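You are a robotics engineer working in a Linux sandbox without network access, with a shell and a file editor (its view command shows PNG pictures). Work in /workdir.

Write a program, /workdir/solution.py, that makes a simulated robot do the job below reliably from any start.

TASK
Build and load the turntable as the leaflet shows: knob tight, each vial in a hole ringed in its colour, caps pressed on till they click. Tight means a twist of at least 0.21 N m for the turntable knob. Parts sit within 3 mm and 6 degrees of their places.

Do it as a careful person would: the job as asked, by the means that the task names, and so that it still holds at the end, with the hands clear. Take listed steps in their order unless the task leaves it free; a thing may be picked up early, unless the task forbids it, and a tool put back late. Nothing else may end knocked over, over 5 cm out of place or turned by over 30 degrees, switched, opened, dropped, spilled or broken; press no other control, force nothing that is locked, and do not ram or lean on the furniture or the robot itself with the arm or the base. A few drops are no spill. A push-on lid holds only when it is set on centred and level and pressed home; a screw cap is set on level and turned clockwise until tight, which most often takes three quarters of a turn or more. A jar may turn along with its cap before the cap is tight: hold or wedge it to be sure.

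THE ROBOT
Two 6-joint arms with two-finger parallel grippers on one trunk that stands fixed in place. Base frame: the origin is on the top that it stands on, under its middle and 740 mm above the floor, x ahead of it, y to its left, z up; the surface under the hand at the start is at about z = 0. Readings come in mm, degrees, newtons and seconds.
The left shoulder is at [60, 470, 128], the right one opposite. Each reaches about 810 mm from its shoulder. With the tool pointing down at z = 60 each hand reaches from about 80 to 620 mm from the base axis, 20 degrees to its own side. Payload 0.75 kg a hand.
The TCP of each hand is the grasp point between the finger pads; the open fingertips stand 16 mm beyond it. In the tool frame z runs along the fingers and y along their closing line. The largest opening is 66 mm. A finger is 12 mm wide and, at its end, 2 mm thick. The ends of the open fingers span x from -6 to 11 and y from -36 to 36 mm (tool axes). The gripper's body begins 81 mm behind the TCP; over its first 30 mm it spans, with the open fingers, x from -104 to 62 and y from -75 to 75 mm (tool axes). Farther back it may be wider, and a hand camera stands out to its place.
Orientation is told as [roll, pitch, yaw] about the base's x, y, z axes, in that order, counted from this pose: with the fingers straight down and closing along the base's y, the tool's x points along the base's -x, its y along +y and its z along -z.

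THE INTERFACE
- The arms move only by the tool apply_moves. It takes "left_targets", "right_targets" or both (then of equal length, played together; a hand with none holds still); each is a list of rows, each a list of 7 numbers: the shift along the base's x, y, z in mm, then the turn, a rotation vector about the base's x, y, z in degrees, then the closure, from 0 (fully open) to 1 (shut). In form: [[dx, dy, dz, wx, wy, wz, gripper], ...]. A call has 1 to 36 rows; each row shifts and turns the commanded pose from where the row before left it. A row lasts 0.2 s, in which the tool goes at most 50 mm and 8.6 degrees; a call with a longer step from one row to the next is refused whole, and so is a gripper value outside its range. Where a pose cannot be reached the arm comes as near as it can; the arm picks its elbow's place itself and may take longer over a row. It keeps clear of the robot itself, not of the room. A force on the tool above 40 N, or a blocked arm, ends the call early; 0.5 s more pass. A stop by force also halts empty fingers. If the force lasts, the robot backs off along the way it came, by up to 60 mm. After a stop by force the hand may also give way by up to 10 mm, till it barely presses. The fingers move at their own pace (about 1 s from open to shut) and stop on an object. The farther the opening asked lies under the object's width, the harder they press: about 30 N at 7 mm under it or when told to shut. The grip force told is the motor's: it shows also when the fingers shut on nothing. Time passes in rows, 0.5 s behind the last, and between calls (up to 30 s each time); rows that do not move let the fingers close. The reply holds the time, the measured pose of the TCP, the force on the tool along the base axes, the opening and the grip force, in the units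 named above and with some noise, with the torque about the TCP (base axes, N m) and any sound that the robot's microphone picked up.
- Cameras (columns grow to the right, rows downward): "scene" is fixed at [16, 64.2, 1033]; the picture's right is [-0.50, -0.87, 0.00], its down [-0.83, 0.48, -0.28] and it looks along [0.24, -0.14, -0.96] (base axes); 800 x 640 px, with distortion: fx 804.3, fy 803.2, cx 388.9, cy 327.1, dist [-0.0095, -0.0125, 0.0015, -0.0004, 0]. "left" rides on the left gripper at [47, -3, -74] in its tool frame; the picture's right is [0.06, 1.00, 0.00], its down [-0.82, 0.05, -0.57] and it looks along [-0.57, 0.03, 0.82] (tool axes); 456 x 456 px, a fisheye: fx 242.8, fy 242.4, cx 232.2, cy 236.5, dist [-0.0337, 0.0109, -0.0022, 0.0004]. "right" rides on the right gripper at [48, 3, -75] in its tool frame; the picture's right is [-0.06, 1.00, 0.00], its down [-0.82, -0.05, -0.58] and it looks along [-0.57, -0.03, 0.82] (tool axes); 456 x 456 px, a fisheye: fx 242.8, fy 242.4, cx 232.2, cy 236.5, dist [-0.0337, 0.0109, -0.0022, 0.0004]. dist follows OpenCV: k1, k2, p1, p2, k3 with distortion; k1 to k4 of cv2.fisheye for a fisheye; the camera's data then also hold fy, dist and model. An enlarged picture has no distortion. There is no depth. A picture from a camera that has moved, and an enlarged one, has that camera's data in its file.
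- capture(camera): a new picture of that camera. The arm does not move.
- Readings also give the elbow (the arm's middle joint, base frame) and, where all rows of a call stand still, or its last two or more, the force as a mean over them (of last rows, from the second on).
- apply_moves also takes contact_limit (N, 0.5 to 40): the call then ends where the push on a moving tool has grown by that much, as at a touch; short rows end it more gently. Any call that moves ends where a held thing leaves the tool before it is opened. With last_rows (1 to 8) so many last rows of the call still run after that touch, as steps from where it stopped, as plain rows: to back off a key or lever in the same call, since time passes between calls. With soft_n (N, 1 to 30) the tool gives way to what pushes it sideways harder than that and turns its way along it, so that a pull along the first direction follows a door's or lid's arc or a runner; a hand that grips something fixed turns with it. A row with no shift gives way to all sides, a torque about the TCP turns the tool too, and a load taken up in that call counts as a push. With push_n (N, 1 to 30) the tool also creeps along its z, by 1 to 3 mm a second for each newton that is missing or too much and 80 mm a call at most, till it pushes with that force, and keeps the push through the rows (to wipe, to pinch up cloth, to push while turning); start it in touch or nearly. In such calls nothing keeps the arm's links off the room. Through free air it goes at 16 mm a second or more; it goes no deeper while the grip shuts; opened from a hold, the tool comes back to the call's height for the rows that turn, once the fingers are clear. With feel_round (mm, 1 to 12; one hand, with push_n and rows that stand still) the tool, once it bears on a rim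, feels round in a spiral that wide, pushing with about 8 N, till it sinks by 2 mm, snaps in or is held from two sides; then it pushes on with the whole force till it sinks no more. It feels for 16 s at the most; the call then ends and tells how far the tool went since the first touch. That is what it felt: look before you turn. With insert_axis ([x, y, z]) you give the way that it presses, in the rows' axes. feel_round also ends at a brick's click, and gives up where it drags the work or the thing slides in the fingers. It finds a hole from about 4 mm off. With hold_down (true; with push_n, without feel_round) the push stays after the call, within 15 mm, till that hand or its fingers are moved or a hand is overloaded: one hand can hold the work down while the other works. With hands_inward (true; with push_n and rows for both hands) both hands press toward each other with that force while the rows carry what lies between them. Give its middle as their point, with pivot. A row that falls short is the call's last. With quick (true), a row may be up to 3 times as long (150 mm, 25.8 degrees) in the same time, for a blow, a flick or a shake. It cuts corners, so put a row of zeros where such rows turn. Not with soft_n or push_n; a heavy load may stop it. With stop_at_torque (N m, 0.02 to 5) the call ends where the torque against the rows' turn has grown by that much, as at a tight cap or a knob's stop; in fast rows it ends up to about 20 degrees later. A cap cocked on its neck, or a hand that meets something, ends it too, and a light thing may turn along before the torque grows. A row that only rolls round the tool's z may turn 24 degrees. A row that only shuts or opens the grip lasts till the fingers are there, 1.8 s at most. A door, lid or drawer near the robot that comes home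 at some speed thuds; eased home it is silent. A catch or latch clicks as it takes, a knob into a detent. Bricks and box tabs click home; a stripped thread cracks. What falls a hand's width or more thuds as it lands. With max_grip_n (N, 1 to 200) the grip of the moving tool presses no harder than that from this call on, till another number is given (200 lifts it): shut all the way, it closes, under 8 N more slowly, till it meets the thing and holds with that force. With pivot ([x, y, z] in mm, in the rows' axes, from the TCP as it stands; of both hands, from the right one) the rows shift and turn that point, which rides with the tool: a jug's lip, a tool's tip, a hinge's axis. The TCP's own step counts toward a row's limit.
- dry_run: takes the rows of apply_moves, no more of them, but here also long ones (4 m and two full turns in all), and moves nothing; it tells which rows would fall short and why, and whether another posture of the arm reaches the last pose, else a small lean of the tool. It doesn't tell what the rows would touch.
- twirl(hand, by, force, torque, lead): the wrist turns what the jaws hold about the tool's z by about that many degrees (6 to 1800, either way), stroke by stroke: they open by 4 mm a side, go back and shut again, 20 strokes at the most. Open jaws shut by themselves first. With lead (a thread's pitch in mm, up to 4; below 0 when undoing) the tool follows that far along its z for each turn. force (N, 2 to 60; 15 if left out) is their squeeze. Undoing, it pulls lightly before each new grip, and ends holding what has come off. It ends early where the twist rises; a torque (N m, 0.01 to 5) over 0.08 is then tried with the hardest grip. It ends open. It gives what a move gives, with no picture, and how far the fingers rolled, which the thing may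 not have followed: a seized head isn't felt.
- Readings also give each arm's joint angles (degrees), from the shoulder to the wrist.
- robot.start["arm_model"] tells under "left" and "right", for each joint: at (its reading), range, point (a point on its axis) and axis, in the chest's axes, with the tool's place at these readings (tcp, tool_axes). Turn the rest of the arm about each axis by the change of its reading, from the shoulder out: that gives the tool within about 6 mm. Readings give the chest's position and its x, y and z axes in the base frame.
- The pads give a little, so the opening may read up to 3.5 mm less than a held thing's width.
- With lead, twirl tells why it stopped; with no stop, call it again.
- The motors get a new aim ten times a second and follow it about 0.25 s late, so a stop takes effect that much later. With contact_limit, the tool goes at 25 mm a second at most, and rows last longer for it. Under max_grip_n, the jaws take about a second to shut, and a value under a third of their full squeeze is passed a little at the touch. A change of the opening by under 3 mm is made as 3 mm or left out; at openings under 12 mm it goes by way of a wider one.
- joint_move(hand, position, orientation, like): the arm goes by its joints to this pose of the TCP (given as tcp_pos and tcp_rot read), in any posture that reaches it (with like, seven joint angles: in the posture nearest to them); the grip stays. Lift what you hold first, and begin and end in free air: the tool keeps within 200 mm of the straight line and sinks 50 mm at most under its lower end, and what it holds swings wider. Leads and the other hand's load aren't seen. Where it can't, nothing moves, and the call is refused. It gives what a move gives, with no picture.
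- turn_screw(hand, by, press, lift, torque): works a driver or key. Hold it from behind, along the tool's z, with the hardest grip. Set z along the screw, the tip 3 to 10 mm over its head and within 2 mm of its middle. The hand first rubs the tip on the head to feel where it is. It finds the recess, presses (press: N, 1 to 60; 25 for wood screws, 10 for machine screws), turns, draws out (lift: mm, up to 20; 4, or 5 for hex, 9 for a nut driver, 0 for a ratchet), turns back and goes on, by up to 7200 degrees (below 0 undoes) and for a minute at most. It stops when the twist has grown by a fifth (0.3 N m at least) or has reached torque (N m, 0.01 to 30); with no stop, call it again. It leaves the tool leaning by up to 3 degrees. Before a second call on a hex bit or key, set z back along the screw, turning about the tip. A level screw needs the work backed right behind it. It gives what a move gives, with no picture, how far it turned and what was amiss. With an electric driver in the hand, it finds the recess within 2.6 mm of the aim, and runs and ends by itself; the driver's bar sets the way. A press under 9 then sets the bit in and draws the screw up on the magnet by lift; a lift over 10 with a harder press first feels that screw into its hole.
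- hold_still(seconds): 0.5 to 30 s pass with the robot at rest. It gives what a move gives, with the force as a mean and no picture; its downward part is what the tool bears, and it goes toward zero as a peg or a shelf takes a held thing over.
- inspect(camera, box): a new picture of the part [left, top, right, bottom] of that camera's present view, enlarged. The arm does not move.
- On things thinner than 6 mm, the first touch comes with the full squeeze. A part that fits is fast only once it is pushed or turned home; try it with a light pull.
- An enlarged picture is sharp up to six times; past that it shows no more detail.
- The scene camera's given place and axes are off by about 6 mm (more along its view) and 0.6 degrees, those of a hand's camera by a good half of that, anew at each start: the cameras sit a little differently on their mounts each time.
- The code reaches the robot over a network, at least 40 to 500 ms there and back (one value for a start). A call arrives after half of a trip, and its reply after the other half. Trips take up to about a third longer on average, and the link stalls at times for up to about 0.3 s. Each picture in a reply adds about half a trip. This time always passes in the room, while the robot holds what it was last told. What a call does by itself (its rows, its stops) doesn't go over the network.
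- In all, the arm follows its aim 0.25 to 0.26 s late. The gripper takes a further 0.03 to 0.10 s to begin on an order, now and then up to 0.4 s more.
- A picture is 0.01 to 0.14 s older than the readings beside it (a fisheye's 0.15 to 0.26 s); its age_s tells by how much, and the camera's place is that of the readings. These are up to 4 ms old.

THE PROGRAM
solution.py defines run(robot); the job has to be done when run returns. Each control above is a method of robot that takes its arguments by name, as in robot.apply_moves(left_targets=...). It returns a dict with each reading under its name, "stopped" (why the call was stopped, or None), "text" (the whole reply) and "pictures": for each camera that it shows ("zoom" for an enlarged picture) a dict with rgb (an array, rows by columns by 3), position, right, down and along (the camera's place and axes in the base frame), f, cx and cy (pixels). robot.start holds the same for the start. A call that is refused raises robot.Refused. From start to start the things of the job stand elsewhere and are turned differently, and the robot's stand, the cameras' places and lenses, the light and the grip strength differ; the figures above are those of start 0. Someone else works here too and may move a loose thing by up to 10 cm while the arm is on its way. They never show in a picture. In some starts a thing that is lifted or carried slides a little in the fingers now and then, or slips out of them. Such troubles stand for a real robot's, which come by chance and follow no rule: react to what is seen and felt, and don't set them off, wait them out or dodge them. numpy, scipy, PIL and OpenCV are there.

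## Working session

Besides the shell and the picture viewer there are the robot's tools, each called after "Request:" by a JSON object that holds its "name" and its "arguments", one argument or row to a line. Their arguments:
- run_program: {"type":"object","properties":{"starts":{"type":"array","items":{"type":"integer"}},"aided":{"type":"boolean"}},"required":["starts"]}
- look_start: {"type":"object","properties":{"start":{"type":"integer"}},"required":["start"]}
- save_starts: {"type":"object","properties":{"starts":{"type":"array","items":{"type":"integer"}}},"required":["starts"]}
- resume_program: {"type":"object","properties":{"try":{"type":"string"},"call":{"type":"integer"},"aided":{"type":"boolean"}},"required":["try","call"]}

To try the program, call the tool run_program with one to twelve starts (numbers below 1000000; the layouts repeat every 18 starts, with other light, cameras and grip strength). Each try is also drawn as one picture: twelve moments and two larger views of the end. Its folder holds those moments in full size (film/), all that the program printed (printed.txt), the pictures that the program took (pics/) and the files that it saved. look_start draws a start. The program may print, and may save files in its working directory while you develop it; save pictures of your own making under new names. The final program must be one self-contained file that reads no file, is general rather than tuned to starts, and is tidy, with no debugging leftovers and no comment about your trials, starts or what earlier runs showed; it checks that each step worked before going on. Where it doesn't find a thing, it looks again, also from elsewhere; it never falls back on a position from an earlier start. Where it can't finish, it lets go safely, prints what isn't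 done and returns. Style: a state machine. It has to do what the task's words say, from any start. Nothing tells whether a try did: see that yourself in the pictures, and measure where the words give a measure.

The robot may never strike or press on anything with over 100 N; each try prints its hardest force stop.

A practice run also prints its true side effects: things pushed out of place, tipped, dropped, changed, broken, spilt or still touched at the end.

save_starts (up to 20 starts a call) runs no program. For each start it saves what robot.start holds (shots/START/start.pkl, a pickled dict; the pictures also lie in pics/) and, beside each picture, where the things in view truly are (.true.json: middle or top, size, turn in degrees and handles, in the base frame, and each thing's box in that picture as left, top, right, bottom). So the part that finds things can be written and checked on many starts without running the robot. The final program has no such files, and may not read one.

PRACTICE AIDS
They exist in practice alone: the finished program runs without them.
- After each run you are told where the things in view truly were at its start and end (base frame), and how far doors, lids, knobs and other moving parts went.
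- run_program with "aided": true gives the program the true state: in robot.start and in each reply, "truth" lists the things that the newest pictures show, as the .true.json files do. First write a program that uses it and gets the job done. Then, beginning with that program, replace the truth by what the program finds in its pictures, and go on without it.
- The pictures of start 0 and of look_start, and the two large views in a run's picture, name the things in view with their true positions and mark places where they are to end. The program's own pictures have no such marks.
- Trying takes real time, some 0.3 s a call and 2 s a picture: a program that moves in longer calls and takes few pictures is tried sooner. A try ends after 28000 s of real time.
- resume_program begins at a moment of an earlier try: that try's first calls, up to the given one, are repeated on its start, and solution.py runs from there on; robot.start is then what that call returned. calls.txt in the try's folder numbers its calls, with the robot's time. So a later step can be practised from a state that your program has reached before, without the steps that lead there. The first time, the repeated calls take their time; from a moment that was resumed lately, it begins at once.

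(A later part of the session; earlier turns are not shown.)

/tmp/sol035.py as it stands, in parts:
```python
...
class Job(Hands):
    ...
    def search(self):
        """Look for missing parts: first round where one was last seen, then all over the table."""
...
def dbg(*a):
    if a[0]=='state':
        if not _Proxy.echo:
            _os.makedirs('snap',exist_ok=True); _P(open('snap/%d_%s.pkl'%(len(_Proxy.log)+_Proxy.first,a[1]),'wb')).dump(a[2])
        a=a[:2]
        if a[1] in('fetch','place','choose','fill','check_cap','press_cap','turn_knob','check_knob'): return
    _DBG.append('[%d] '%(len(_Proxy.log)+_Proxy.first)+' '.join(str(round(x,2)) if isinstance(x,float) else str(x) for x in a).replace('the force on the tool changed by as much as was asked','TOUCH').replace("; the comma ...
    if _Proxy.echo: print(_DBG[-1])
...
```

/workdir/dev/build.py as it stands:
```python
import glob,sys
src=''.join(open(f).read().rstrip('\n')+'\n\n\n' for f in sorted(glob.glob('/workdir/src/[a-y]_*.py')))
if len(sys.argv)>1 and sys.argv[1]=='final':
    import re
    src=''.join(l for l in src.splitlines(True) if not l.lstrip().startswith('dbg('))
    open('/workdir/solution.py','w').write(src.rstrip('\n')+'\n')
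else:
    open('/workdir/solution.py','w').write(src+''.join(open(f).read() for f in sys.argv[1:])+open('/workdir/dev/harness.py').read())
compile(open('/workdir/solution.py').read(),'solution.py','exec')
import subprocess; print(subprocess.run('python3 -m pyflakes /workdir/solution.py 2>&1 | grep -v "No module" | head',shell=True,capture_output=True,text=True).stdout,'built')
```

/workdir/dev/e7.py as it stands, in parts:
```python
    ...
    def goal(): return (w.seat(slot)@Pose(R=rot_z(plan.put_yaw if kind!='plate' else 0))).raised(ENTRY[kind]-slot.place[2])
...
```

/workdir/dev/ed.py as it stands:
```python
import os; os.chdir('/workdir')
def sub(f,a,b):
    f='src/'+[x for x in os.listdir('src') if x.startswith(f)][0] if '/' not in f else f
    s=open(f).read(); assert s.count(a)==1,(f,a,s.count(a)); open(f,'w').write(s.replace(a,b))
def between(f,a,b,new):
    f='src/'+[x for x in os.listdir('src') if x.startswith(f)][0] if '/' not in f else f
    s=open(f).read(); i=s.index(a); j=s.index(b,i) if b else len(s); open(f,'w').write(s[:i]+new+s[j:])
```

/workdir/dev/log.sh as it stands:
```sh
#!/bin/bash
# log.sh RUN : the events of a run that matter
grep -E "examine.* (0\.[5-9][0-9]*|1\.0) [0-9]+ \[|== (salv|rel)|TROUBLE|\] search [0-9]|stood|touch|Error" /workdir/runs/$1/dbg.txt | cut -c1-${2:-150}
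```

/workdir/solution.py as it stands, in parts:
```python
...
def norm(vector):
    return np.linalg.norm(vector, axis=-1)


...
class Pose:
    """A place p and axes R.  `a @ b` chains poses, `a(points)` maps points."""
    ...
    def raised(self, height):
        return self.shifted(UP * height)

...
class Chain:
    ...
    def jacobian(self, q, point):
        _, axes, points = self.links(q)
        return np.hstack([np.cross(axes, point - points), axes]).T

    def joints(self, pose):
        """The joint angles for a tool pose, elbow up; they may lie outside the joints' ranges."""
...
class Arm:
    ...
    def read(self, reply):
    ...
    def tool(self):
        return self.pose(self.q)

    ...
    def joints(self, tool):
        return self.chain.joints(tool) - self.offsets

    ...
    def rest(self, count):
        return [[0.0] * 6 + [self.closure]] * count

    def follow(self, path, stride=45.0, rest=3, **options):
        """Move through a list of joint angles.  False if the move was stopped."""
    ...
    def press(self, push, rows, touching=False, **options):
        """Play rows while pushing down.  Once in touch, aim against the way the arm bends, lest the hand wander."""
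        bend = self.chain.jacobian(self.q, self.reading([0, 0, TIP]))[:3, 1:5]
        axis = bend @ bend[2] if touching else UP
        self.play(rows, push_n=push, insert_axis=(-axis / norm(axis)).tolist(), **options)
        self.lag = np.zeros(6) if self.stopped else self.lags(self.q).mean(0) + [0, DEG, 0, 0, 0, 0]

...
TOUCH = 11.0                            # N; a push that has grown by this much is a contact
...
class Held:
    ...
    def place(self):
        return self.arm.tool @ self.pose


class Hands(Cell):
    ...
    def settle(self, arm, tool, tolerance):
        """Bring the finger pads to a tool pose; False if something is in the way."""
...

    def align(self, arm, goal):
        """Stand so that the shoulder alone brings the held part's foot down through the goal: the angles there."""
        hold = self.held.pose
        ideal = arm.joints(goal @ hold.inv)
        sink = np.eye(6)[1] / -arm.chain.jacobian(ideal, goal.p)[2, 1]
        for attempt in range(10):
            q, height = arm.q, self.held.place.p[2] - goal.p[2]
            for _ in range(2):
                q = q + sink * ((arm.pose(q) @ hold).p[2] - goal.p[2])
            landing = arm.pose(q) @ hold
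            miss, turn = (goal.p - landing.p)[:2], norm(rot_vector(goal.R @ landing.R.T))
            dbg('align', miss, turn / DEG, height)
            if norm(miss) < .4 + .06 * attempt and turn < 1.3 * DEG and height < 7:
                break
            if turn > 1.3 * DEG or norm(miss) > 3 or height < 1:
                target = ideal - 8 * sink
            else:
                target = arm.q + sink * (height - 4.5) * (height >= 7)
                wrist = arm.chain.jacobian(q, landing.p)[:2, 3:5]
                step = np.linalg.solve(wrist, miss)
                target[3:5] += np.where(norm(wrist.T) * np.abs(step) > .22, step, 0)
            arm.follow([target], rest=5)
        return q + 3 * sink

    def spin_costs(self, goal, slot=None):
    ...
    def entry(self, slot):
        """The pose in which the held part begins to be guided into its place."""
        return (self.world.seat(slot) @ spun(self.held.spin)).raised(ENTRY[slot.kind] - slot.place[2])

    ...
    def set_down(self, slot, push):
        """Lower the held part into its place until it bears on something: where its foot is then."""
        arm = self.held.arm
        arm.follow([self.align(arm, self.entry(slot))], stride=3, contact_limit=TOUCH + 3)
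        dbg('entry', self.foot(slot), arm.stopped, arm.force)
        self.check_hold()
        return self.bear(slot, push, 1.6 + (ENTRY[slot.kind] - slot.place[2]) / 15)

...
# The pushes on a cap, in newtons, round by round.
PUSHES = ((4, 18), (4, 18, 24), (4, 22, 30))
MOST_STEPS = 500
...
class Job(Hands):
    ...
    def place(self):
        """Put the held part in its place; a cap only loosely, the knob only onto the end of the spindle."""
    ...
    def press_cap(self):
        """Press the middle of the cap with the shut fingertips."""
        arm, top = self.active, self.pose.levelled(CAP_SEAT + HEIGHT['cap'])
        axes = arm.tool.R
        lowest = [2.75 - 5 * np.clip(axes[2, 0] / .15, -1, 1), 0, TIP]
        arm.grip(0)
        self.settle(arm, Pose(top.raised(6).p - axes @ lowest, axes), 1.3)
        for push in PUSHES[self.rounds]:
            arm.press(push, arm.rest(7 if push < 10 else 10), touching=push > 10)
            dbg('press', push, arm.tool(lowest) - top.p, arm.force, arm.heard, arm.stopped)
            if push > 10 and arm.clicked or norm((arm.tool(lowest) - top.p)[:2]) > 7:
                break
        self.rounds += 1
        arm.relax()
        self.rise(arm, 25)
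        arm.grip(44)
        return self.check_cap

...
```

Request:
{"name": "run_program", "arguments": {
  "starts": [23,24,25,27,28,30]
}}

```text
start 23: the program ran to its end; ended at 1375 s after 681 calls; force stops 0; side effects: none; picture: runs/035_start23/film.png
truly, at the start (base frame, mm): turntable base middle [343.0, -62.0, 35.0], turned 7.0 degrees; brass spacer middle [206.0, 338.0, 8.0], turned 145.0 degrees; brass spacer middle [454.0, 77.0, 8.0], turned 65.0 degrees; brass spacer middle [254.0, 252.0, 8.0], turned -116.0 degrees; hole plate middle [397.0, 245.0, 9.0], turned -172.0 degrees; blue banded vial middle [355.0, -395.0, 23.0], turned -44.0 degrees; orange banded vial middle [575.0, -161.0, 23.0], turned -58.0 degrees; green banded vial middle [535.0, -206.0, 23.0], turned -58.0 degrees; orange banded vial middle [224.0, -338.0, 23.0], turned -97.0 degrees; green banded vial middle [490.0, -154.0, 23.0], turned -125.0 degrees; blue banded vial middle [269.0, -186.0, 23.0], turned -139.0 degrees; turntable knob middle [192.0, 55.0, 8.0], turned 127.0 degrees; snap cap middle [591.0, -238.0, 6.0], turned 84.0 degrees; snap cap middle [463.0, -24.0, 6.0], turned 77.0 degrees; snap cap middle [146.0, -228.0, 6.0], turned 27.0 degrees; snap cap middle [185.0, -46.0, 6.0], turned -29.0 degrees
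truly, at the end (base frame, mm): turntable base middle [343.0, -62.0, 35.0], turned 6.0 degrees; brass spacer middle [376.0, -70.0, 32.0], turned 149.0 degrees; hole plate middle [343.0, -61.0, 49.0], turned 6.0 degrees; blue banded vial middle [294.0, -22.0, 47.0], turned 6.0 degrees; orange banded vial middle [391.0, -100.0, 47.0], turned -129.0 degrees; green banded vial middle [336.0, 1.0, 47.0], turned 7.0 degrees; orange banded vial middle [382.0, -12.0, 47.0], turned -94.0 degrees; green banded vial middle [404.0, -55.0, 47.0], turned -115.0 degrees; blue banded vial middle [350.0, -123.0, 47.0], turned -134.0 degrees; turntable knob middle [343.0, -62.0, 66.0], turned 80.0 degrees; snap cap middle [294.0, -22.0, 67.0], turned 136.0 degrees; snap cap middle [350.0, -123.0, 67.0], turned -67.0 degrees; snap cap middle [336.0, 1.0, 67.0], turned 6.0 degrees; snap cap middle [404.0, -55.0, 67.0], turned -55.0 degrees; snap cap middle [382.0, -12.0, 68.0], turned -89.0 degrees; snap cap middle [391.0, -100.0, 67.0], turned 118.0 degrees
The turntable is built and loaded.
calls 681 real 599

start 24: the program ran to its end; ended at 1275 s after 646 calls; force stops 0; side effects: none; picture: runs/035_start24/film.png
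truly, at the start (base frame, mm): turntable base middle [206.0, -60.0, 35.0], turned -81.0 degrees; brass spacer middle [-34.0, 148.0, 8.0], turned 101.0 degrees; brass spacer middle [55.0, 68.0, 8.0], turned 159.0 degrees; brass spacer middle [159.0, 70.0, 8.0], turned 104.0 degrees; hole plate middle [287.0, 191.0, 9.0], turned -90.0 degrees; blue banded vial middle [346.0, -113.0, 23.0], turned -148.0 degrees; orange banded vial middle [191.0, -286.0, 23.0], turned 94.0 degrees; green banded vial middle [417.0, -348.0, 23.0], turned 89.0 degrees; orange banded vial middle [147.0, -308.0, 23.0], turned -5.0 degrees; green banded vial middle [131.0, -362.0, 23.0], turned 36.0 degrees; blue banded vial middle [469.0, -244.0, 23.0], turned 10.0 degrees; turntable knob middle [276.0, 365.0, 8.0], turned 143.0 degrees; snap cap middle [106.0, 117.0, 6.0], turned -23.0 degrees; snap cap middle [332.0, -417.0, 6.0], turned -34.0 degrees; snap cap middle [-17.0, -149.0, 6.0], turned -35.0 degrees; snap cap middle [73.0, -172.0, 6.0], turned -1.0 degrees
truly, at the end (base frame, mm): turntable base middle [206.0, -60.0, 35.0], turned -82.0 degrees; hole plate middle [206.0, -61.0, 49.0], turned -81.0 degrees; blue banded vial middle [145.0, -69.0, 47.0], turned -123.0 degrees; orange banded vial middle [169.0, -110.0, 47.0], turned 120.0 degrees; green banded vial middle [267.0, -51.0, 47.0], turned 110.0 degrees; orange banded vial middle [256.0, -96.0, 47.0], turned 4.0 degrees; green banded vial middle [216.0, -121.0, 47.0], turned 46.0 degrees; blue banded vial middle [243.0, -11.0, 47.0], turned -129.0 degrees; turntable knob middle [206.0, -60.0, 66.0], turned 118.0 degrees; snap cap middle [256.0, -96.0, 68.0], turned -41.0 degrees; snap cap middle [243.0, -11.0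, 67.0], turned 21.0 degrees; snap cap middle [267.0, -51.0, 67.0], turned -88.0 degrees; snap cap middle [169.0, -110.0, 67.0], turned -24.0 degrees; snap cap middle [216.0, -121.0, 67.0], turned 49.0 degrees; snap cap middle [145.0, -69.0, 67.0], turned -164.0 degrees; electrode holder middle [245.0, 530.0, 17.0], turned -90.0 degrees
The turntable is built and loaded.
calls 646 real 573

start 25: the program ran to its end; ended at 1204 s after 693 calls; force stops 0; side effects: none; picture: runs/035_start25/film.png
truly, at the start (base frame, mm): turntable base middle [272.0, -77.0, 35.0], turned -97.0 degrees; brass spacer middle [145.0, -89.0, 8.0], turned -69.0 degrees; brass spacer middle [400.0, 5.0, 8.0], turned 17.0 degrees; brass spacer middle [220.0, 54.0, 8.0], turned -113.0 degrees; hole plate middle [346.0, 261.0, 9.0], turned -3.0 degrees; blue banded vial middle [244.0, -419.0, 23.0], turned 33.0 degrees; orange banded vial middle [410.0, -64.0, 23.0], turned 107.0 degrees; green banded vial middle [117.0, -217.0, 23.0], turned -95.0 degrees; orange banded vial middle [285.0, -210.0, 23.0], turned -83.0 degrees; green banded vial middle [74.0, -311.0, 23.0], turned 132.0 degrees; blue banded vial middle [211.0, -353.0, 23.0], turned 166.0 degrees; turntable knob middle [144.0, 239.0, 8.0], turned 87.0 degrees; snap cap middle [80.0, 45.0, 6.0], turned -168.0 degrees; snap cap middle [182.0, -225.0, 6.0], turned 121.0 degrees; snap cap middle [185.0, -441.0, 6.0], turned -65.0 degrees; snap cap middle [467.0, -315.0, 6.0], turned -29.0 degrees
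truly, at the end (base frame, mm): turntable base middle [273.0, -79.0, 35.0], turned -100.0 degrees; hole plate middle [273.0, -79.0, 49.0], turned -100.0 degrees; blue banded vial middle [323.0, -44.0, 47.0], turned 83.0 degrees; orange banded vial middle [308.0, -130.0, 47.0], turned 98.0 degrees; green banded vial middle [262.0, -141.0, 47.0], turned -103.0 degrees; orange banded vial middle [222.0, -116.0, 47.0], turned -91.0 degrees; green banded vial middle [334.0, -91.0, 47.0], turned 62.0 degrees; blue banded vial middle [211.0, -68.0, 47.0], turned -159.0 degrees; turntable knob middle [273.0, -79.0, 66.0], turned 58.0 degrees; snap cap middle [211.0, -68.0, 67.0], turned -147.0 degrees; snap cap middle [262.0, -141.0, 67.0], turned 127.0 degrees; snap cap middle [323.0, -44.0, 67.0], turned -11.0 degrees; snap cap middle [308.0, -130.0, 67.0], turned 18.0 degrees; snap cap middle [222.0, -116.0, 67.0], turned 120.0 degrees; snap cap middle [334.0, -91.0, 67.0], turned -100.0 degrees; black indicator electrode middle [321.0, 460.0, 56.0], turned -90.0 degrees
check_cap: the cap does not click
place: the right arm was stopped on its way
The turntable is built and loaded.
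calls 693 real 560

start 27: the program ran to its end; ended at 1625 s after 770 calls; force stops 0; side effects: none; picture: runs/035_start27/film.png
truly, at the start (base frame, mm): turntable base middle [310.0, -17.0, 35.0], turned 104.0 degrees; brass spacer middle [114.0, 60.0, 8.0], turned -151.0 degrees; brass spacer middle [121.0, 112.0, 8.0], turned 144.0 degrees; brass spacer middle [118.0, -52.0, 8.0], turned -78.0 degrees; hole plate middle [359.0, 244.0, 9.0], turned 88.0 degrees; blue banded vial middle [475.0, 53.0, 23.0], turned -123.0 degrees; orange banded vial middle [445.0, 108.0, 23.0], turned 168.0 degrees; green banded vial middle [379.0, -424.0, 23.0], turned -108.0 degrees; orange banded vial middle [150.0, -159.0, 23.0], turned 129.0 degrees; green banded vial middle [156.0, -115.0, 23.0], turned 141.0 degrees; blue banded vial middle [311.0, -201.0, 23.0], turned -4.0 degrees; turntable knob middle [231.0, 135.0, 8.0], turned -147.0 degrees; snap cap middle [261.0, -374.0, 6.0], turned -57.0 degrees; snap cap middle [556.0, -245.0, 6.0], turned -51.0 degrees; snap cap middle [318.0, -251.0, 6.0], turned 137.0 degrees; snap cap middle [156.0, -247.0, 6.0], turned -27.0 degrees
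truly, at the end (base frame, mm): turntable base middle [247.0, -37.0, 35.0], turned 105.0 degrees; brass spacer middle [266.0, -65.0, 32.0], turned 157.0 degrees; brass spacer middle [214.0, -45.0, 32.0], turned -147.0 degrees; hole plate middle [246.0, -37.0, 49.0], turned 104.0 degrees; blue banded vial middle [215.0, -90.0, 47.0], turned -153.0 degrees; orange banded vial middle [278.0, 16.0, 47.0], turned 134.0 degrees; green banded vial middle [186.0, -52.0, 47.0], turned -82.0 degrees; orange banded vial middle [194.0, -5.0, 47.0], turned 126.0 degrees; green banded vial middle [232.0, 23.0, 47.0], turned 156.0 degrees; blue banded vial middle [307.0, -22.0, 47.0], turned 8.0 degrees; turntable knob middle [247.0, -37.0, 66.0], turned -168.0 degrees; snap cap middle [215.0, -89.0, 68.0], turned 145.0 degrees; snap cap middle [186.0, -52.0, 67.0], turned 82.0 degrees; snap cap middle [307.0, -22.0, 67.0], turned 177.0 degrees; snap cap middle [278.0, 16.0, 67.0], turned -31.0 degrees; snap cap middle [232.0, 23.0, 67.0], turned -66.0 degrees
place: the right arm was stopped on its way
fetch: the cap is not where it was
fetch: the cap is not where it was
The turntable is built and loaded.
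calls 770 real 708

start 28: the program ran to its end; ended at 1105 s after 621 calls; force stops 0; side effects: none; picture: runs/035_start28/film.png
truly, at the start (base frame, mm): turntable base middle [350.0, -136.0, 35.0], turned -98.0 degrees; brass spacer middle [217.0, 118.0, 8.0], turned 108.0 degrees; brass spacer middle [83.0, 27.0, 8.0], turned 3.0 degrees; brass spacer middle [271.0, 87.0, 8.0], turned -177.0 degrees; hole plate middle [405.0, 126.0, 9.0], turned -98.0 degrees; blue banded vial middle [578.0, -331.0, 23.0], turned 143.0 degrees; orange banded vial middle [156.0, -157.0, 23.0], turned 77.0 degrees; green banded vial middle [307.0, -400.0, 23.0], turned 154.0 degrees; orange banded vial middle [301.0, -476.0, 23.0], turned -63.0 degrees; green banded vial middle [322.0, -295.0, 23.0], turned -120.0 degrees; blue banded vial middle [491.0, -39.0, 23.0], turned -51.0 degrees; turntable knob middle [246.0, 33.0, 8.0], turned -140.0 degrees; snap cap middle [255.0, -318.0, 6.0], turned -80.0 degrees; snap cap middle [516.0, -403.0, 6.0], turned 93.0 degrees; snap cap middle [206.0, -269.0, 6.0], turned -141.0 degrees; snap cap middle [251.0, -432.0, 6.0], turned -144.0 degrees
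truly, at the end (base frame, mm): turntable base middle [350.0, -136.0, 35.0], turned -98.0 degrees; brass spacer middle [343.0, -102.0, 32.0], turned 37.0 degrees; hole plate middle [350.0, -136.0, 49.0], turned -98.0 degrees; blue banded vial middle [400.0, -99.0, 47.0], turned 133.0 degrees; orange banded vial middle [300.0, -173.0, 47.0], turned 69.0 degrees; green banded vial middle [411.0, -145.0, 47.0], turned 161.0 degrees; orange banded vial middle [388.0, -185.0, 47.0], turned -27.0 degrees; green banded vial middle [341.0, -197.0, 47.0], turned -67.0 degrees; blue banded vial middle [289.0, -127.0, 47.0], turned -46.0 degrees; turntable knob middle [350.0, -136.0, 66.0], turned 74.0 degrees; snap cap middle [300.0, -173.0, 67.0], turned -74.0 degrees; snap cap middle [388.0, -185.0, 67.0], turned 111.0 degrees; snap cap middle [341.0, -197.0, 67.0], turned -149.0 degrees; snap cap middle [412.0, -146.0, 68.0], turned -108.0 degrees; snap cap middle [400.0, -99.0, 67.0], turned -179.0 degrees; snap cap middle [289.0, -127.0, 67.0], turned -51.0 degrees
The turntable is built and loaded.
calls 621 real 513

start 30: the program ran to its end; ended at 1358 s after 676 calls; force stops 0; side effects: none; picture: runs/035_start30/film.png
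truly, at the start (base frame, mm): turntable base middle [355.0, 5.0, 35.0], turned 124.0 degrees; brass spacer middle [209.0, 82.0, 8.0], turned -38.0 degrees; brass spacer middle [321.0, -244.0, 8.0], turned -63.0 degrees; brass spacer middle [76.0, 218.0, 8.0], turned 166.0 degrees; hole plate middle [379.0, 230.0, 9.0], turned 172.0 degrees; blue banded vial middle [305.0, -306.0, 23.0], turned 32.0 degrees; orange banded vial middle [307.0, -381.0, 23.0], turned 6.0 degrees; green banded vial middle [260.0, -225.0, 23.0], turned -74.0 degrees; orange banded vial middle [366.0, -436.0, 23.0], turned 30.0 degrees; green banded vial middle [418.0, -358.0, 23.0], turned 62.0 degrees; blue banded vial middle [146.0, -137.0, 23.0], turned 170.0 degrees; turntable knob middle [193.0, 184.0, 8.0], turned 133.0 degrees; snap cap middle [543.0, -293.0, 6.0], turned -149.0 degrees; snap cap middle [428.0, -143.0, 6.0], turned -58.0 degrees; snap cap middle [160.0, -256.0, 6.0], turned -148.0 degrees; snap cap middle [170.0, -25.0, 6.0], turned 99.0 degrees
truly, at the end (base frame, mm): turntable base middle [355.0, 5.0, 35.0], turned 124.0 degrees; brass spacer middle [327.0, -13.0, 32.0], turned -38.0 degrees; brass spacer middle [383.0, -16.0, 32.0], turned -153.0 degrees; hole plate middle [356.0, 4.0, 49.0], turned 123.0 degrees; blue banded vial middle [343.0, -56.0, 47.0], turned 49.0 degrees; orange banded vial middle [368.0, 66.0, 47.0], turned 54.0 degrees; green banded vial middle [322.0, 57.0, 47.0], turned -25.0 degrees; orange banded vial middle [295.0, 17.0, 47.0], turned 92.0 degrees; green banded vial middle [305.0, -29.0, 47.0], turned 22.0 degrees; blue banded vial middle [408.0, 39.0, 47.0], turned 145.0 degrees; turntable knob middle [355.0, 5.0, 66.0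], turned 104.0 degrees; snap cap middle [305.0, -29.0, 67.0], turned -98.0 degrees; snap cap middle [407.0, 39.0, 68.0], turned -84.0 degrees; snap cap middle [322.0, 57.0, 67.0], turned -143.0 degrees; snap cap middle [368.0, 65.0, 68.0], turned 117.0 degrees; snap cap middle [295.0, 17.0, 68.0], turned -88.0 degrees
The turntable is built and loaded.
calls 676 real 586
```

```bash
cd /workdir; for s in 25 27 30; do echo == $s; dev/log.sh 035_start$s; done; ls runs/035_start27 runs/035_start27/film
```

```text
== 25
[165] == relay knob knob left 0.01 [141.5 237.7  -0.0] [230.0  55.0   0.0]
[168] examine knob [141.5 237.7   8.0] 0 0.82 92 [142.3 240.7   0.6] -0.0
[180] stood [-0.3  0.9  1.1] 0.41
[186] examine knob [229.7  55.9   8.0] 0 0.82 92 [229.6  55.0  -0.3] -0.0
[517] TROUBLE the cap does not click   
[608] TROUBLE the right arm was stopped on its way stopped in row 5: the held thing left the tool  
[610] search 0 ['cap'] [ 314.2 -305.5    0.0]
== 27
[164] examine knob [233.0 132.5   8.0] 0 0.8 92 [233.6 132.1  -0.3] -0.0
[590] TROUBLE the right arm was stopped on its way stopped in row 9: the held thing left the tool thud 
[644] TROUBLE the cap is not where it was   
[646] search 0 ['cap'] [324.6  15.0   0.0]
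[658] TROUBLE the cap is not where it was   
[660] search 0 ['cap'] [148.6  31.6   0.0]
[676] search 1 ['cap'] [148.6  31.6   0.0]
[692] examine cap [ 183.4 -321.9    9.0] 2 0.92 100 [ 179.2 -322.8    0.5] -0.0
[692] == salvage cap 2 -> 1 right 20.0 35.0 0.0 [ 179.2 -322.8    0.0]
[695] examine cap [ 179.2 -322.8    6.3] 2 1.0 88 [ 179.4 -323.7    0.9] -0.0
[704] stood [-0.5 -0.5  0.8] 0.26
[706] == salvage cap 1 -> 0 right 20.0 35.0 0.49 [ 179.5 -295.5    0.0]
[709] examine cap [ 179.5 -295.5   10.0] 1 0.7 76 [ 182.2 -295.0   -0.1] 149.35
[719] stood [-1.1 -1.7  0.2] 0.44
== 30
[178] examine knob [192.5 185.1   8.0] 0 0.87 92 [193.8 182.8   0.6] 0.0
runs/035_start27:
calls.pkl
calls.txt
dbg.txt
film
film.png
pics
printed.txt
snap
solution.py

runs/035_start27/film:
00_0s.png
01_43s.png
02_98s.png
03_145s.png
04_233s.png
05_368s.png
06_574s.png
07_748s.png
08_926s.png
09_1082s.png
10_1336s.png
11_1625s.png
```

View /workdir/runs/035_start27/film.png

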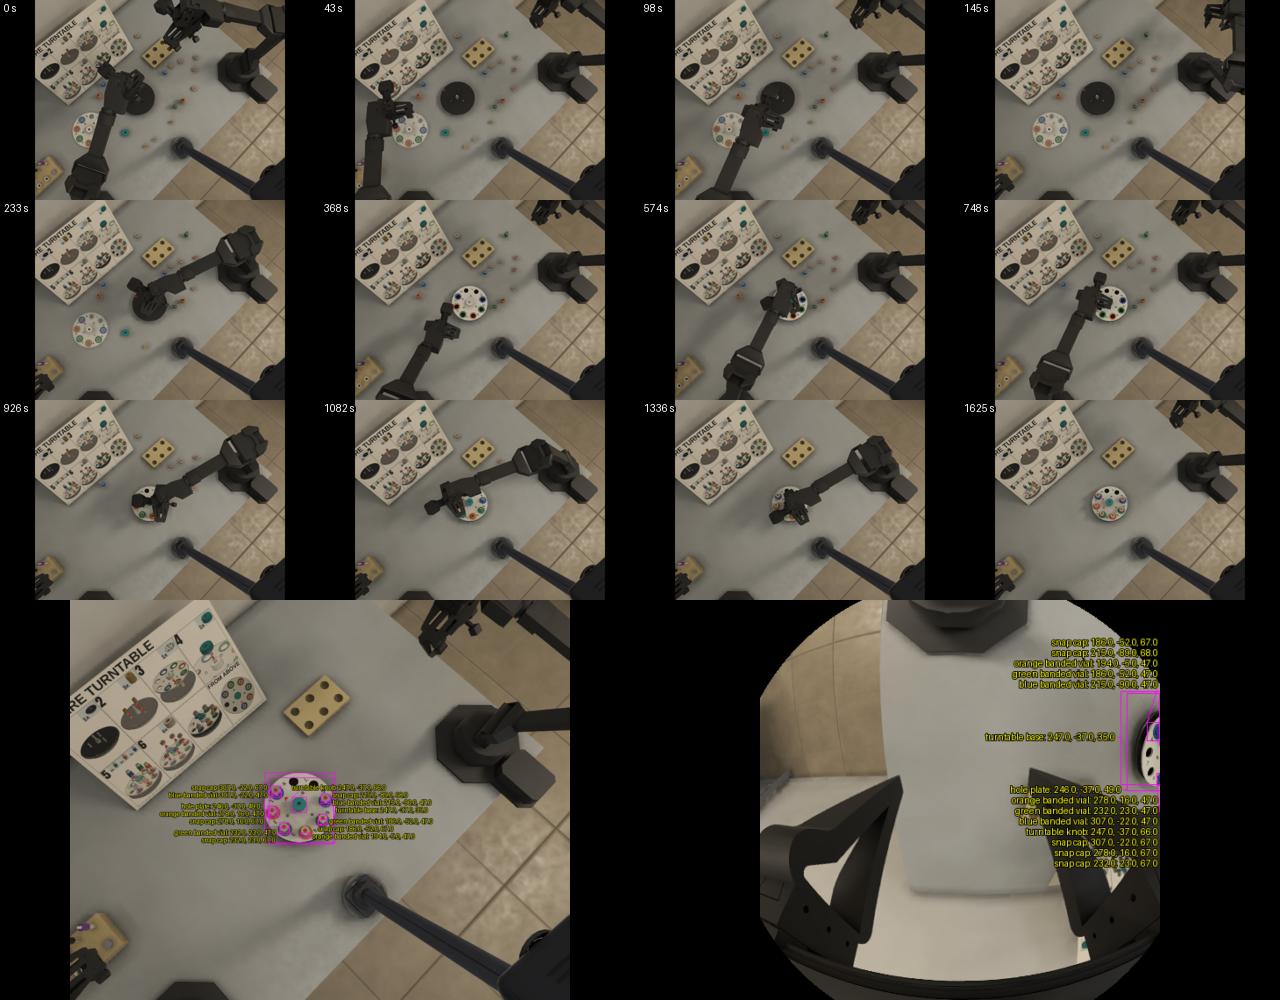

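```bash
cd /workdir; cat > dev/last.py <<'E'
"""last.py RUN... : the last wide hand picture of each run, cropped to the turntable"""
import sys,glob,os,cv2,numpy as np
out=[]
for r in sys.argv[1:]:
    fs=sorted(glob.glob('/workdir/runs/%s/pics/*.png'%r),key=lambda f:int(os.path.basename(f).split('_')[0]))
    f=[f for f in fs if 'left' in os.path.basename(f) or 'right' in os.path.basename(f)][-1]
    im=cv2.resize(cv2.imread(f)[0:230,100:360],None,fx=2,fy=2,interpolation=cv2.INTER_CUBIC)
    cv2.putText(im,r,(4,18),0,.6,(0,255,255),2); out.append(im)
while len(out)%3: out.append(0*out[0])
cv2.imwrite('/workdir/v/a.png',np.vstack([np.hstack(out[i:i+3]) for i in range(0,len(out),3)]))
E
python3 dev/last.py 035_start27 035_start30 035_start25; grep -E "^\[(48[5-9]|49[0-9]|5[0-3][0-9])\]" runs/035_start25/dbg.txt | cut -c1-150
```

```text
[486] turntable [-0.2 -0.0  0.2] [0.1 0.1 0.1] 0.87 114
[487] in place [-0.4 -1.7 -0.4] 1.0 40
[489] settle [-0.2  0.1 -0.6]
[490] press 4 [1.9 4.9 0.6] [-0.1 -0.2  8.1]  
[491] press 18 [ 2.6  6.5 -0.9] [-0.2  1.7 18.2]  
[495] turntable [-0.2  0.0  0.0] [0.0 0.1 0.1] 0.85 116
[496] in place [ 0.2 -0.3 -0.7] 1.0 40
[498] settle [-0.4 -1.3 -0.4]
[499] settle [-0.7 -0.3 -1.9]
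[500] press 4 [2.0 5.1 0.8] [0.2 0.5 8.7]  
[501] press 18 [ 1.9  6.4 -0.9] [ 0.4  1.0 22.4]  
[502] press 24 [ 2.0  6.8 -1.0] [ 0.3  0.9 28.0]  
[506] turntable [0.1 0.1 0.2] [-0.0  0.0  0.0] 0.91 99
[507] in place [-0.1 -1.2 -0.2] 1.0 40
[509] settle [-0.4 -1.6 -1.4]
[510] settle [ 0.2 -0.2  0.5]
[511] press 4 [3.0 5.1 0.7] [ 1.0 -0.3  7.1]  
[512] press 22 [ 4.1  7.1 -0.8] [ 1.3  0.8 26.6]  
[516] turntable [-0.1  0.0  0.1] [ 0.0 -0.0 -0.1] 0.84 101
[517] in place [ 0.2 -0.3 -0.6] 1.0 40
[517] TROUBLE the cap does not click   
[517] state recover
[519] state resume
[521] turntable [0.0 0.5 0.2] [-0.1 -0.1 -0.2] 0.86 167
[523] turntable [ 0.5 -0.9 -0.5] [ 0.2 -0.1  0.0] 0.88 114
[524] in place [ 0.5  0.0 -0.4] 1.0 40
[526] settle [ 0.4  1.5 -0.0]
[527] settle [-0.2  0.8 -0.5]
[528] press 4 [1.0 2.3 0.0] [1.4 2.4 6.0]  
[529] press 18 [ 0.5  2.0 -1.4] [ 0.7  3.0 21.3] snap 
[533] turntable [0.1 0.3 0.1] [ 0.1 -0.1 -0.0] 0.9 101
[534] in place [ 0.4  0.2 -1.2] 1.0 40
[534] == cap in hole 3 right 0.0 0.01 [ 181.9 -224.3   -0.0]
[537] locate cap [-0.2  0.8 -0.4] 1.0 40
```

View /workdir/v/a.png

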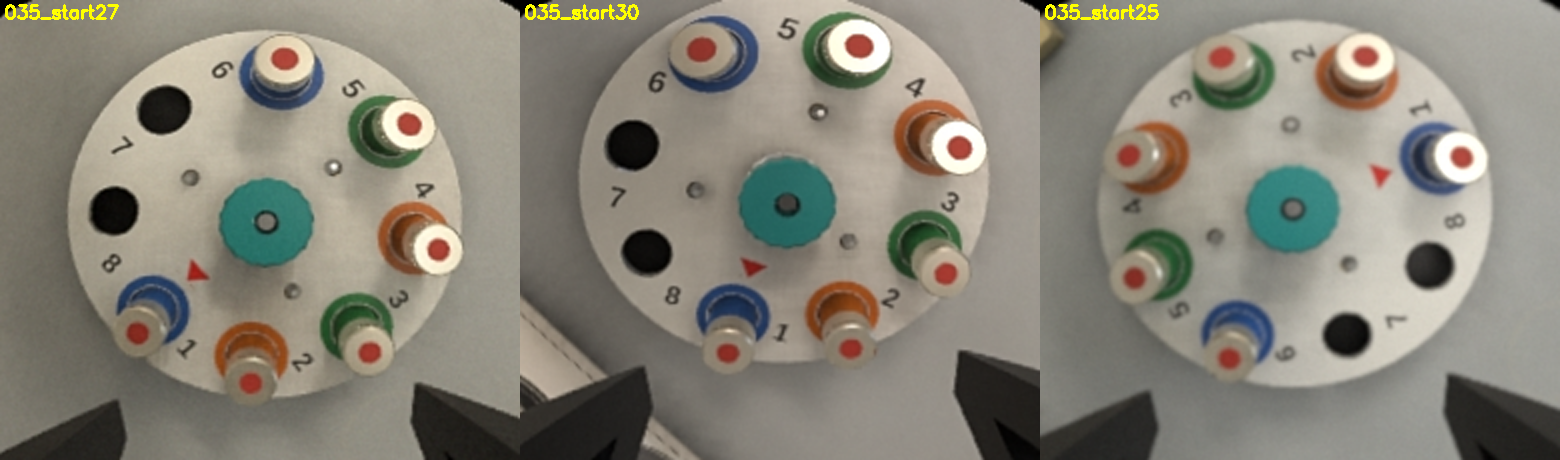

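```bash
cd /workdir; cat > dev/t32.py <<'E'
import glob,re,sys,numpy as np
rows=[]
for f in sorted(sum((glob.glob('/workdir/runs/%s*/dbg.txt'%a) for a in sys.argv[1:]),[])):
    cur=None
    for l in open(f):
        m=re.search(r'press (\d+) \[([^\]]*)\] \[([^\]]*)\](.*)',l)
        if m:
            p=np.array(m[2].split(),float); 
            if m[1]=='4': cur=[f[14:-8],l[:5],p,[]]; rows.append(cur)
            else: cur[3].append((int(m[1]),round(np.hypot(*p[:2]),1),p[2],float(m[3].split()[2]),'snap' in m[4] or 'click' in m[4]))
d=np.array([np.hypot(*r[2][:2]) for r in rows]); ok=np.array([any(x[-1] for x in r[3]) for r in rows])
print(len(rows),'drift pct',np.percentile(d,[25,50,75,90,100]).round(1),'ok',ok.mean())
for r,dd,o in zip(rows,d,ok):
    if not o or dd>4: print(r[0],r[1],r[2],[tuple(map(float,x)) for x in r[3]])
E
python3 dev/t32.py 025 031 033 034 035
```

```text
112 drift pct [1.3 2.1 4.5 5.7 7. ] ok 0.6517857142857143
025_start15 [462] [3.3 4.2 1.4] [(18.0, 5.5, 1.1, 20.2, 0.0)]
025_start15 [492] [1.  1.2 1.1] [(18.0, 1.3, 0.9, 21.0, 0.0)]
025_start15 [562] [2.4 3.4 1.1] [(18.0, 3.9, -0.6, 23.4, 1.0)]
025_start15 [631] [2.7 2.4 2.5] [(18.0, 3.3, 0.8, 20.4, 0.0)]
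025_start16 [452] [0.6 0.9 0.8] [(18.0, 0.8, 0.6, 22.4, 0.0)]
025_start16 [482] [3.9 5.8 0.7] [(18.0, 7.5, 0.4, 21.9, 0.0)]
025_start16 [514] [4.2 5.3 0.6] [(18.0, 7.9, -0.7, 23.0, 0.0)]
025_start16 [558] [0.3 1.8 0.8] [(18.0, 1.7, 0.5, 21.1, 0.0)]
025_start8 [444] [1.2 4.8 1. ] [(18.0, 4.9, -0.2, 20.3, 1.0)]
025_start8 [510] [ 2.1 -0.5  0.7] [(18.0, 2.6, -0.7, 15.5, 0.0)]
031_start8 [892] [3.3 4.6 0.4] [(18.0, 5.3, -0.6, 18.9, 1.0)]
031_start8 [958] [3.2 4.  0.3] [(18.0, 3.8, -0.7, 18.6, 1.0)]
031_start8 [990] [-0.3  0.4  1.1] [(18.0, 1.1, 0.6, 17.7, 0.0)]
031_start8 [1061 [ 1.3 -3.3  0.2] [(18.0, 4.8, -0.3, 18.9, 0.0)]
033_start16 [969] [0.5 1.4 0.9] [(18.0, 1.5, 0.7, 21.5, 0.0)]
033_start16 [1070 [4.  4.1 0.4] [(18.0, 6.6, -1.0, 21.5, 1.0)]
033_start16 [1107 [0.9 1.8 0.8] [(18.0, 1.7, 0.6, 19.5, 0.0)]
034_start11 [709] [1.1 1.1 0.3] [(18.0, 0.9, 0.0, 20.6, 0.0)]
034_start11 [745] [0.9 1.7 0.7] [(18.0, 0.8, -0.1, 20.4, 0.0)]
034_start18 [514] [ 3.1  3.7 -0.2] [(18.0, 4.9, -0.2, 20.1, 0.0)]
034_start18 [547] [ 4.5  4.4 -0.4] [(18.0, 6.8, -1.9, 19.3, 1.0)]
034_start18 [584] [ 2.5  4.6 -0.5] [(18.0, 4.9, -1.3, 19.5, 1.0)]
034_start18 [618] [ 2.3  4.  -0.9] [(18.0, 5.2, -1.8, 18.1, 1.0)]
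034_start18 [658] [ 0.3  0.4 -0.2] [(18.0, 0.1, -0.5, 17.1, 0.0)]
034_start19 [598] [ 1.3  2.7 -0.5] [(18.0, 2.4, -0.8, 18.9, 0.0)]
034_start19 [634] [ 3.7  3.9 -1. ] [(18.0, 5.2, -2.0, 17.9, 0.0)]
034_start20 [827] [2.2 3.  0.9] [(18.0, 3.5, 0.5, 18.7, 0.0)]
034_start20 [863] [1.6 3.7 0.5] [(18.0, 4.0, 0.3, 18.4, 0.0)]
034_start21 [435] [ 1.  -0.9  2.5] [(18.0, 1.1, 2.3, 18.7, 0.0)]
034_start21 [474] [2.4 4.9 0.5] [(18.0, 6.6, -0.8, 21.2, 0.0)]
034_start21 [483] [2.3 5.3 0.4] [(18.0, 7.3, -0.8, 20.9, 0.0)]
034_start22 [483] [ 1.6  4.5 -0.5] [(18.0, 4.9, -1.7, 20.6, 1.0)]
034_start22 [514] [4.2 4.5 0.4] [(18.0, 6.9, 0.3, 21.5, 0.0)]
034_start22 [551] [4.3 4.9 0.3] [(18.0, 7.6, -1.1, 21.2, 0.0)]
034_start22 [560] [4.1 4.7 0.2] [(18.0, 7.8, -1.0, 21.4, 0.0)]
035_start23 [533] [ 3.6  2.3 -0.4] [(18.0, 3.8, -1.7, 19.1, 1.0)]
035_start23 [568] [ 0.1  0.6 -0.2] [(18.0, 0.4, -1.7, 17.8, 0.0)]
035_start23 [579] [0.8 2.2 0.2] [(18.0, 2.3, -0.5, 17.9, 0.0)]
035_start23 [612] [ 1.2  2.2 -0.1] [(18.0, 0.9, -1.7, 18.4, 0.0)]
035_start24 [524] [2.1 4.1 0.8] [(18.0, 7.1, -0.7, 22.0, 1.0)]
035_start24 [556] [1.8 6.2 0.9] [(18.0, 8.8, 0.4, 21.6, 0.0)]
035_start25 [490] [1.9 4.9 0.6] [(18.0, 7.0, -0.9, 18.2, 0.0)]
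035_start25 [500] [2.  5.1 0.8] [(18.0, 6.7, -0.9, 22.4, 0.0), (24.0, 7.1, -1.0, 28.0, 0.0)]
035_start25 [511] [3.  5.1 0.7] [(22.0, 8.2, -0.8, 26.6, 0.0)]
035_start27 [467] [3.  3.5 0.9] [(18.0, 3.6, -0.3, 19.1, 1.0)]
035_start27 [623] [1.2 3.4 0.4] [(18.0, 4.1, -0.9, 19.6, 0.0)]
035_start27 [633] [ 2.6  3.6 -0. ] [(18.0, 4.3, -0.8, 20.6, 0.0), (24.0, 4.5, -1.4, 25.6, 1.0)]
035_start27 [747] [1.9 5.3 1.8] [(18.0, 5.6, 0.7, 21.6, 0.0)]
035_start28 [433] [2.4 5.2 1.9] [(18.0, 6.2, 1.1, 21.8, 1.0)]
035_start28 [532] [3.7 4.2 2.1] [(18.0, 5.6, 0.3, 19.6, 1.0)]
035_start28 [562] [0.3 1.2 2. ] [(18.0, 0.9, 1.8, 19.9, 0.0)]
035_start30 [484] [3.4 5.2 1.2] [(18.0, 6.5, 1.2, 17.2, 0.0)]
035_start30 [519] [ 1.6 -3.7  0.2] [(18.0, 3.5, -0.1, 20.2, 0.0)]
035_start30 [585] [0.9 1.  1. ] [(18.0, 0.3, 0.8, 18.9, 0.0)]
```

```bash
cd /workdir/dev; cat > /tmp/e.py <<'E'
from ed import *
sub('h_skills','''    def align(self, arm, goal):
        """Stand so that the shoulder alone brings the held part's foot down through the goal: the angles there."""
        hold = self.held.pose
        ideal = arm.joints(goal @ hold.inv)
        sink = np.eye(6)[1] / -arm.chain.jacobian(ideal, goal.p)[2, 1]
        for attempt in range(10):
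            q, height = arm.q, self.held.place.p[2] - goal.p[2]
''','''    def land(self, arm, hold, goal, tolerance):
        """Bring a pose in the tool frame down through a goal.  The shoulder alone does that, as joints stick."""
        ideal = arm.joints(goal @ hold.inv)
        sink = np.eye(6)[1] / -arm.chain.jacobian(ideal, goal.p)[2, 1]
        for attempt in range(10):
            q, height = arm.q, arm.tool(hold.p)[2] - goal.p[2]
''')
sub('h_skills',"if norm(miss) < .4 + .06 * attempt and","if norm(miss) < tolerance + .06 * attempt and")
sub('h_skills',"        return q + 3 * sink\n","        arm.follow([q + 3 * sink], stride=3, contact_limit=TOUCH + 3)\n")
sub('h_skills',"        arm.follow([self.align(arm, self.entry(slot))], stride=3, contact_limit=TOUCH + 3)\n","        self.land(arm, self.held.pose, self.entry(slot), .4)\n")
sub('i_job','''        self.settle(arm, Pose(top.raised(6).p - axes @ lowest, axes), 1.3)
        for push in PUSHES[self.rounds]:
            arm.press(push, arm.rest(7 if push < 10 else 10), touching=push > 10)
            dbg('press', push, arm.tool(lowest) - top.p, arm.force, arm.heard, arm.stopped)
            if push > 10 and arm.clicked or norm((arm.tool(lowest) - top.p)[:2]) > 7:
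                break
''','''        self.land(arm, Pose(lowest), Pose(top.p, axes), 1.0)
        dbg('press', 4, arm.tool(lowest) - top.p, arm.force, arm.heard, arm.stopped)
        for push in PUSHES[self.rounds]:
            arm.press(push, arm.rest(10), touching=True)
            dbg('press', push, arm.tool(lowest) - top.p, arm.force, arm.heard, arm.stopped)
            if arm.clicked or norm((arm.tool(lowest) - top.p)[:2]) > 5:
                break
''')
sub('i_job',"PUSHES = ((4, 18), (4, 18, 24), (4, 22, 30))","PUSHES = ((17, 22), (18, 24), (22, 30))")
E
PYTHONPATH=. python3 /tmp/e.py; cd ..; python3 dev/build.py; python3 -m pyflakes solution.py 2>&1 | head; cp solution.py /tmp/sol036.py
```

```text
 built
python3.13: No module named pyflakes
```

```bash
cd /workdir/dev; cat > /tmp/e.py <<'E'
from ed import *
sub('i_job',"Pose(top.p, axes), 1.0)","Pose(top.raised(2).p, axes), 1.0)")
E
PYTHONPATH=. python3 /tmp/e.py; cd ..; python3 dev/build.py; python3 -c "import ast;ast.parse(open('solution.py').read())"; cp solution.py /tmp/sol036.py; grep -n "self.align\|def land\|self.land" solution.py
```

```text
 built
1721:    def land(self, arm, hold, goal, tolerance):
1796:        self.land(arm, self.held.pose, self.entry(slot), .4)
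2053:        self.land(arm, Pose(lowest), Pose(top.raised(2).p, axes), 1.0)
```

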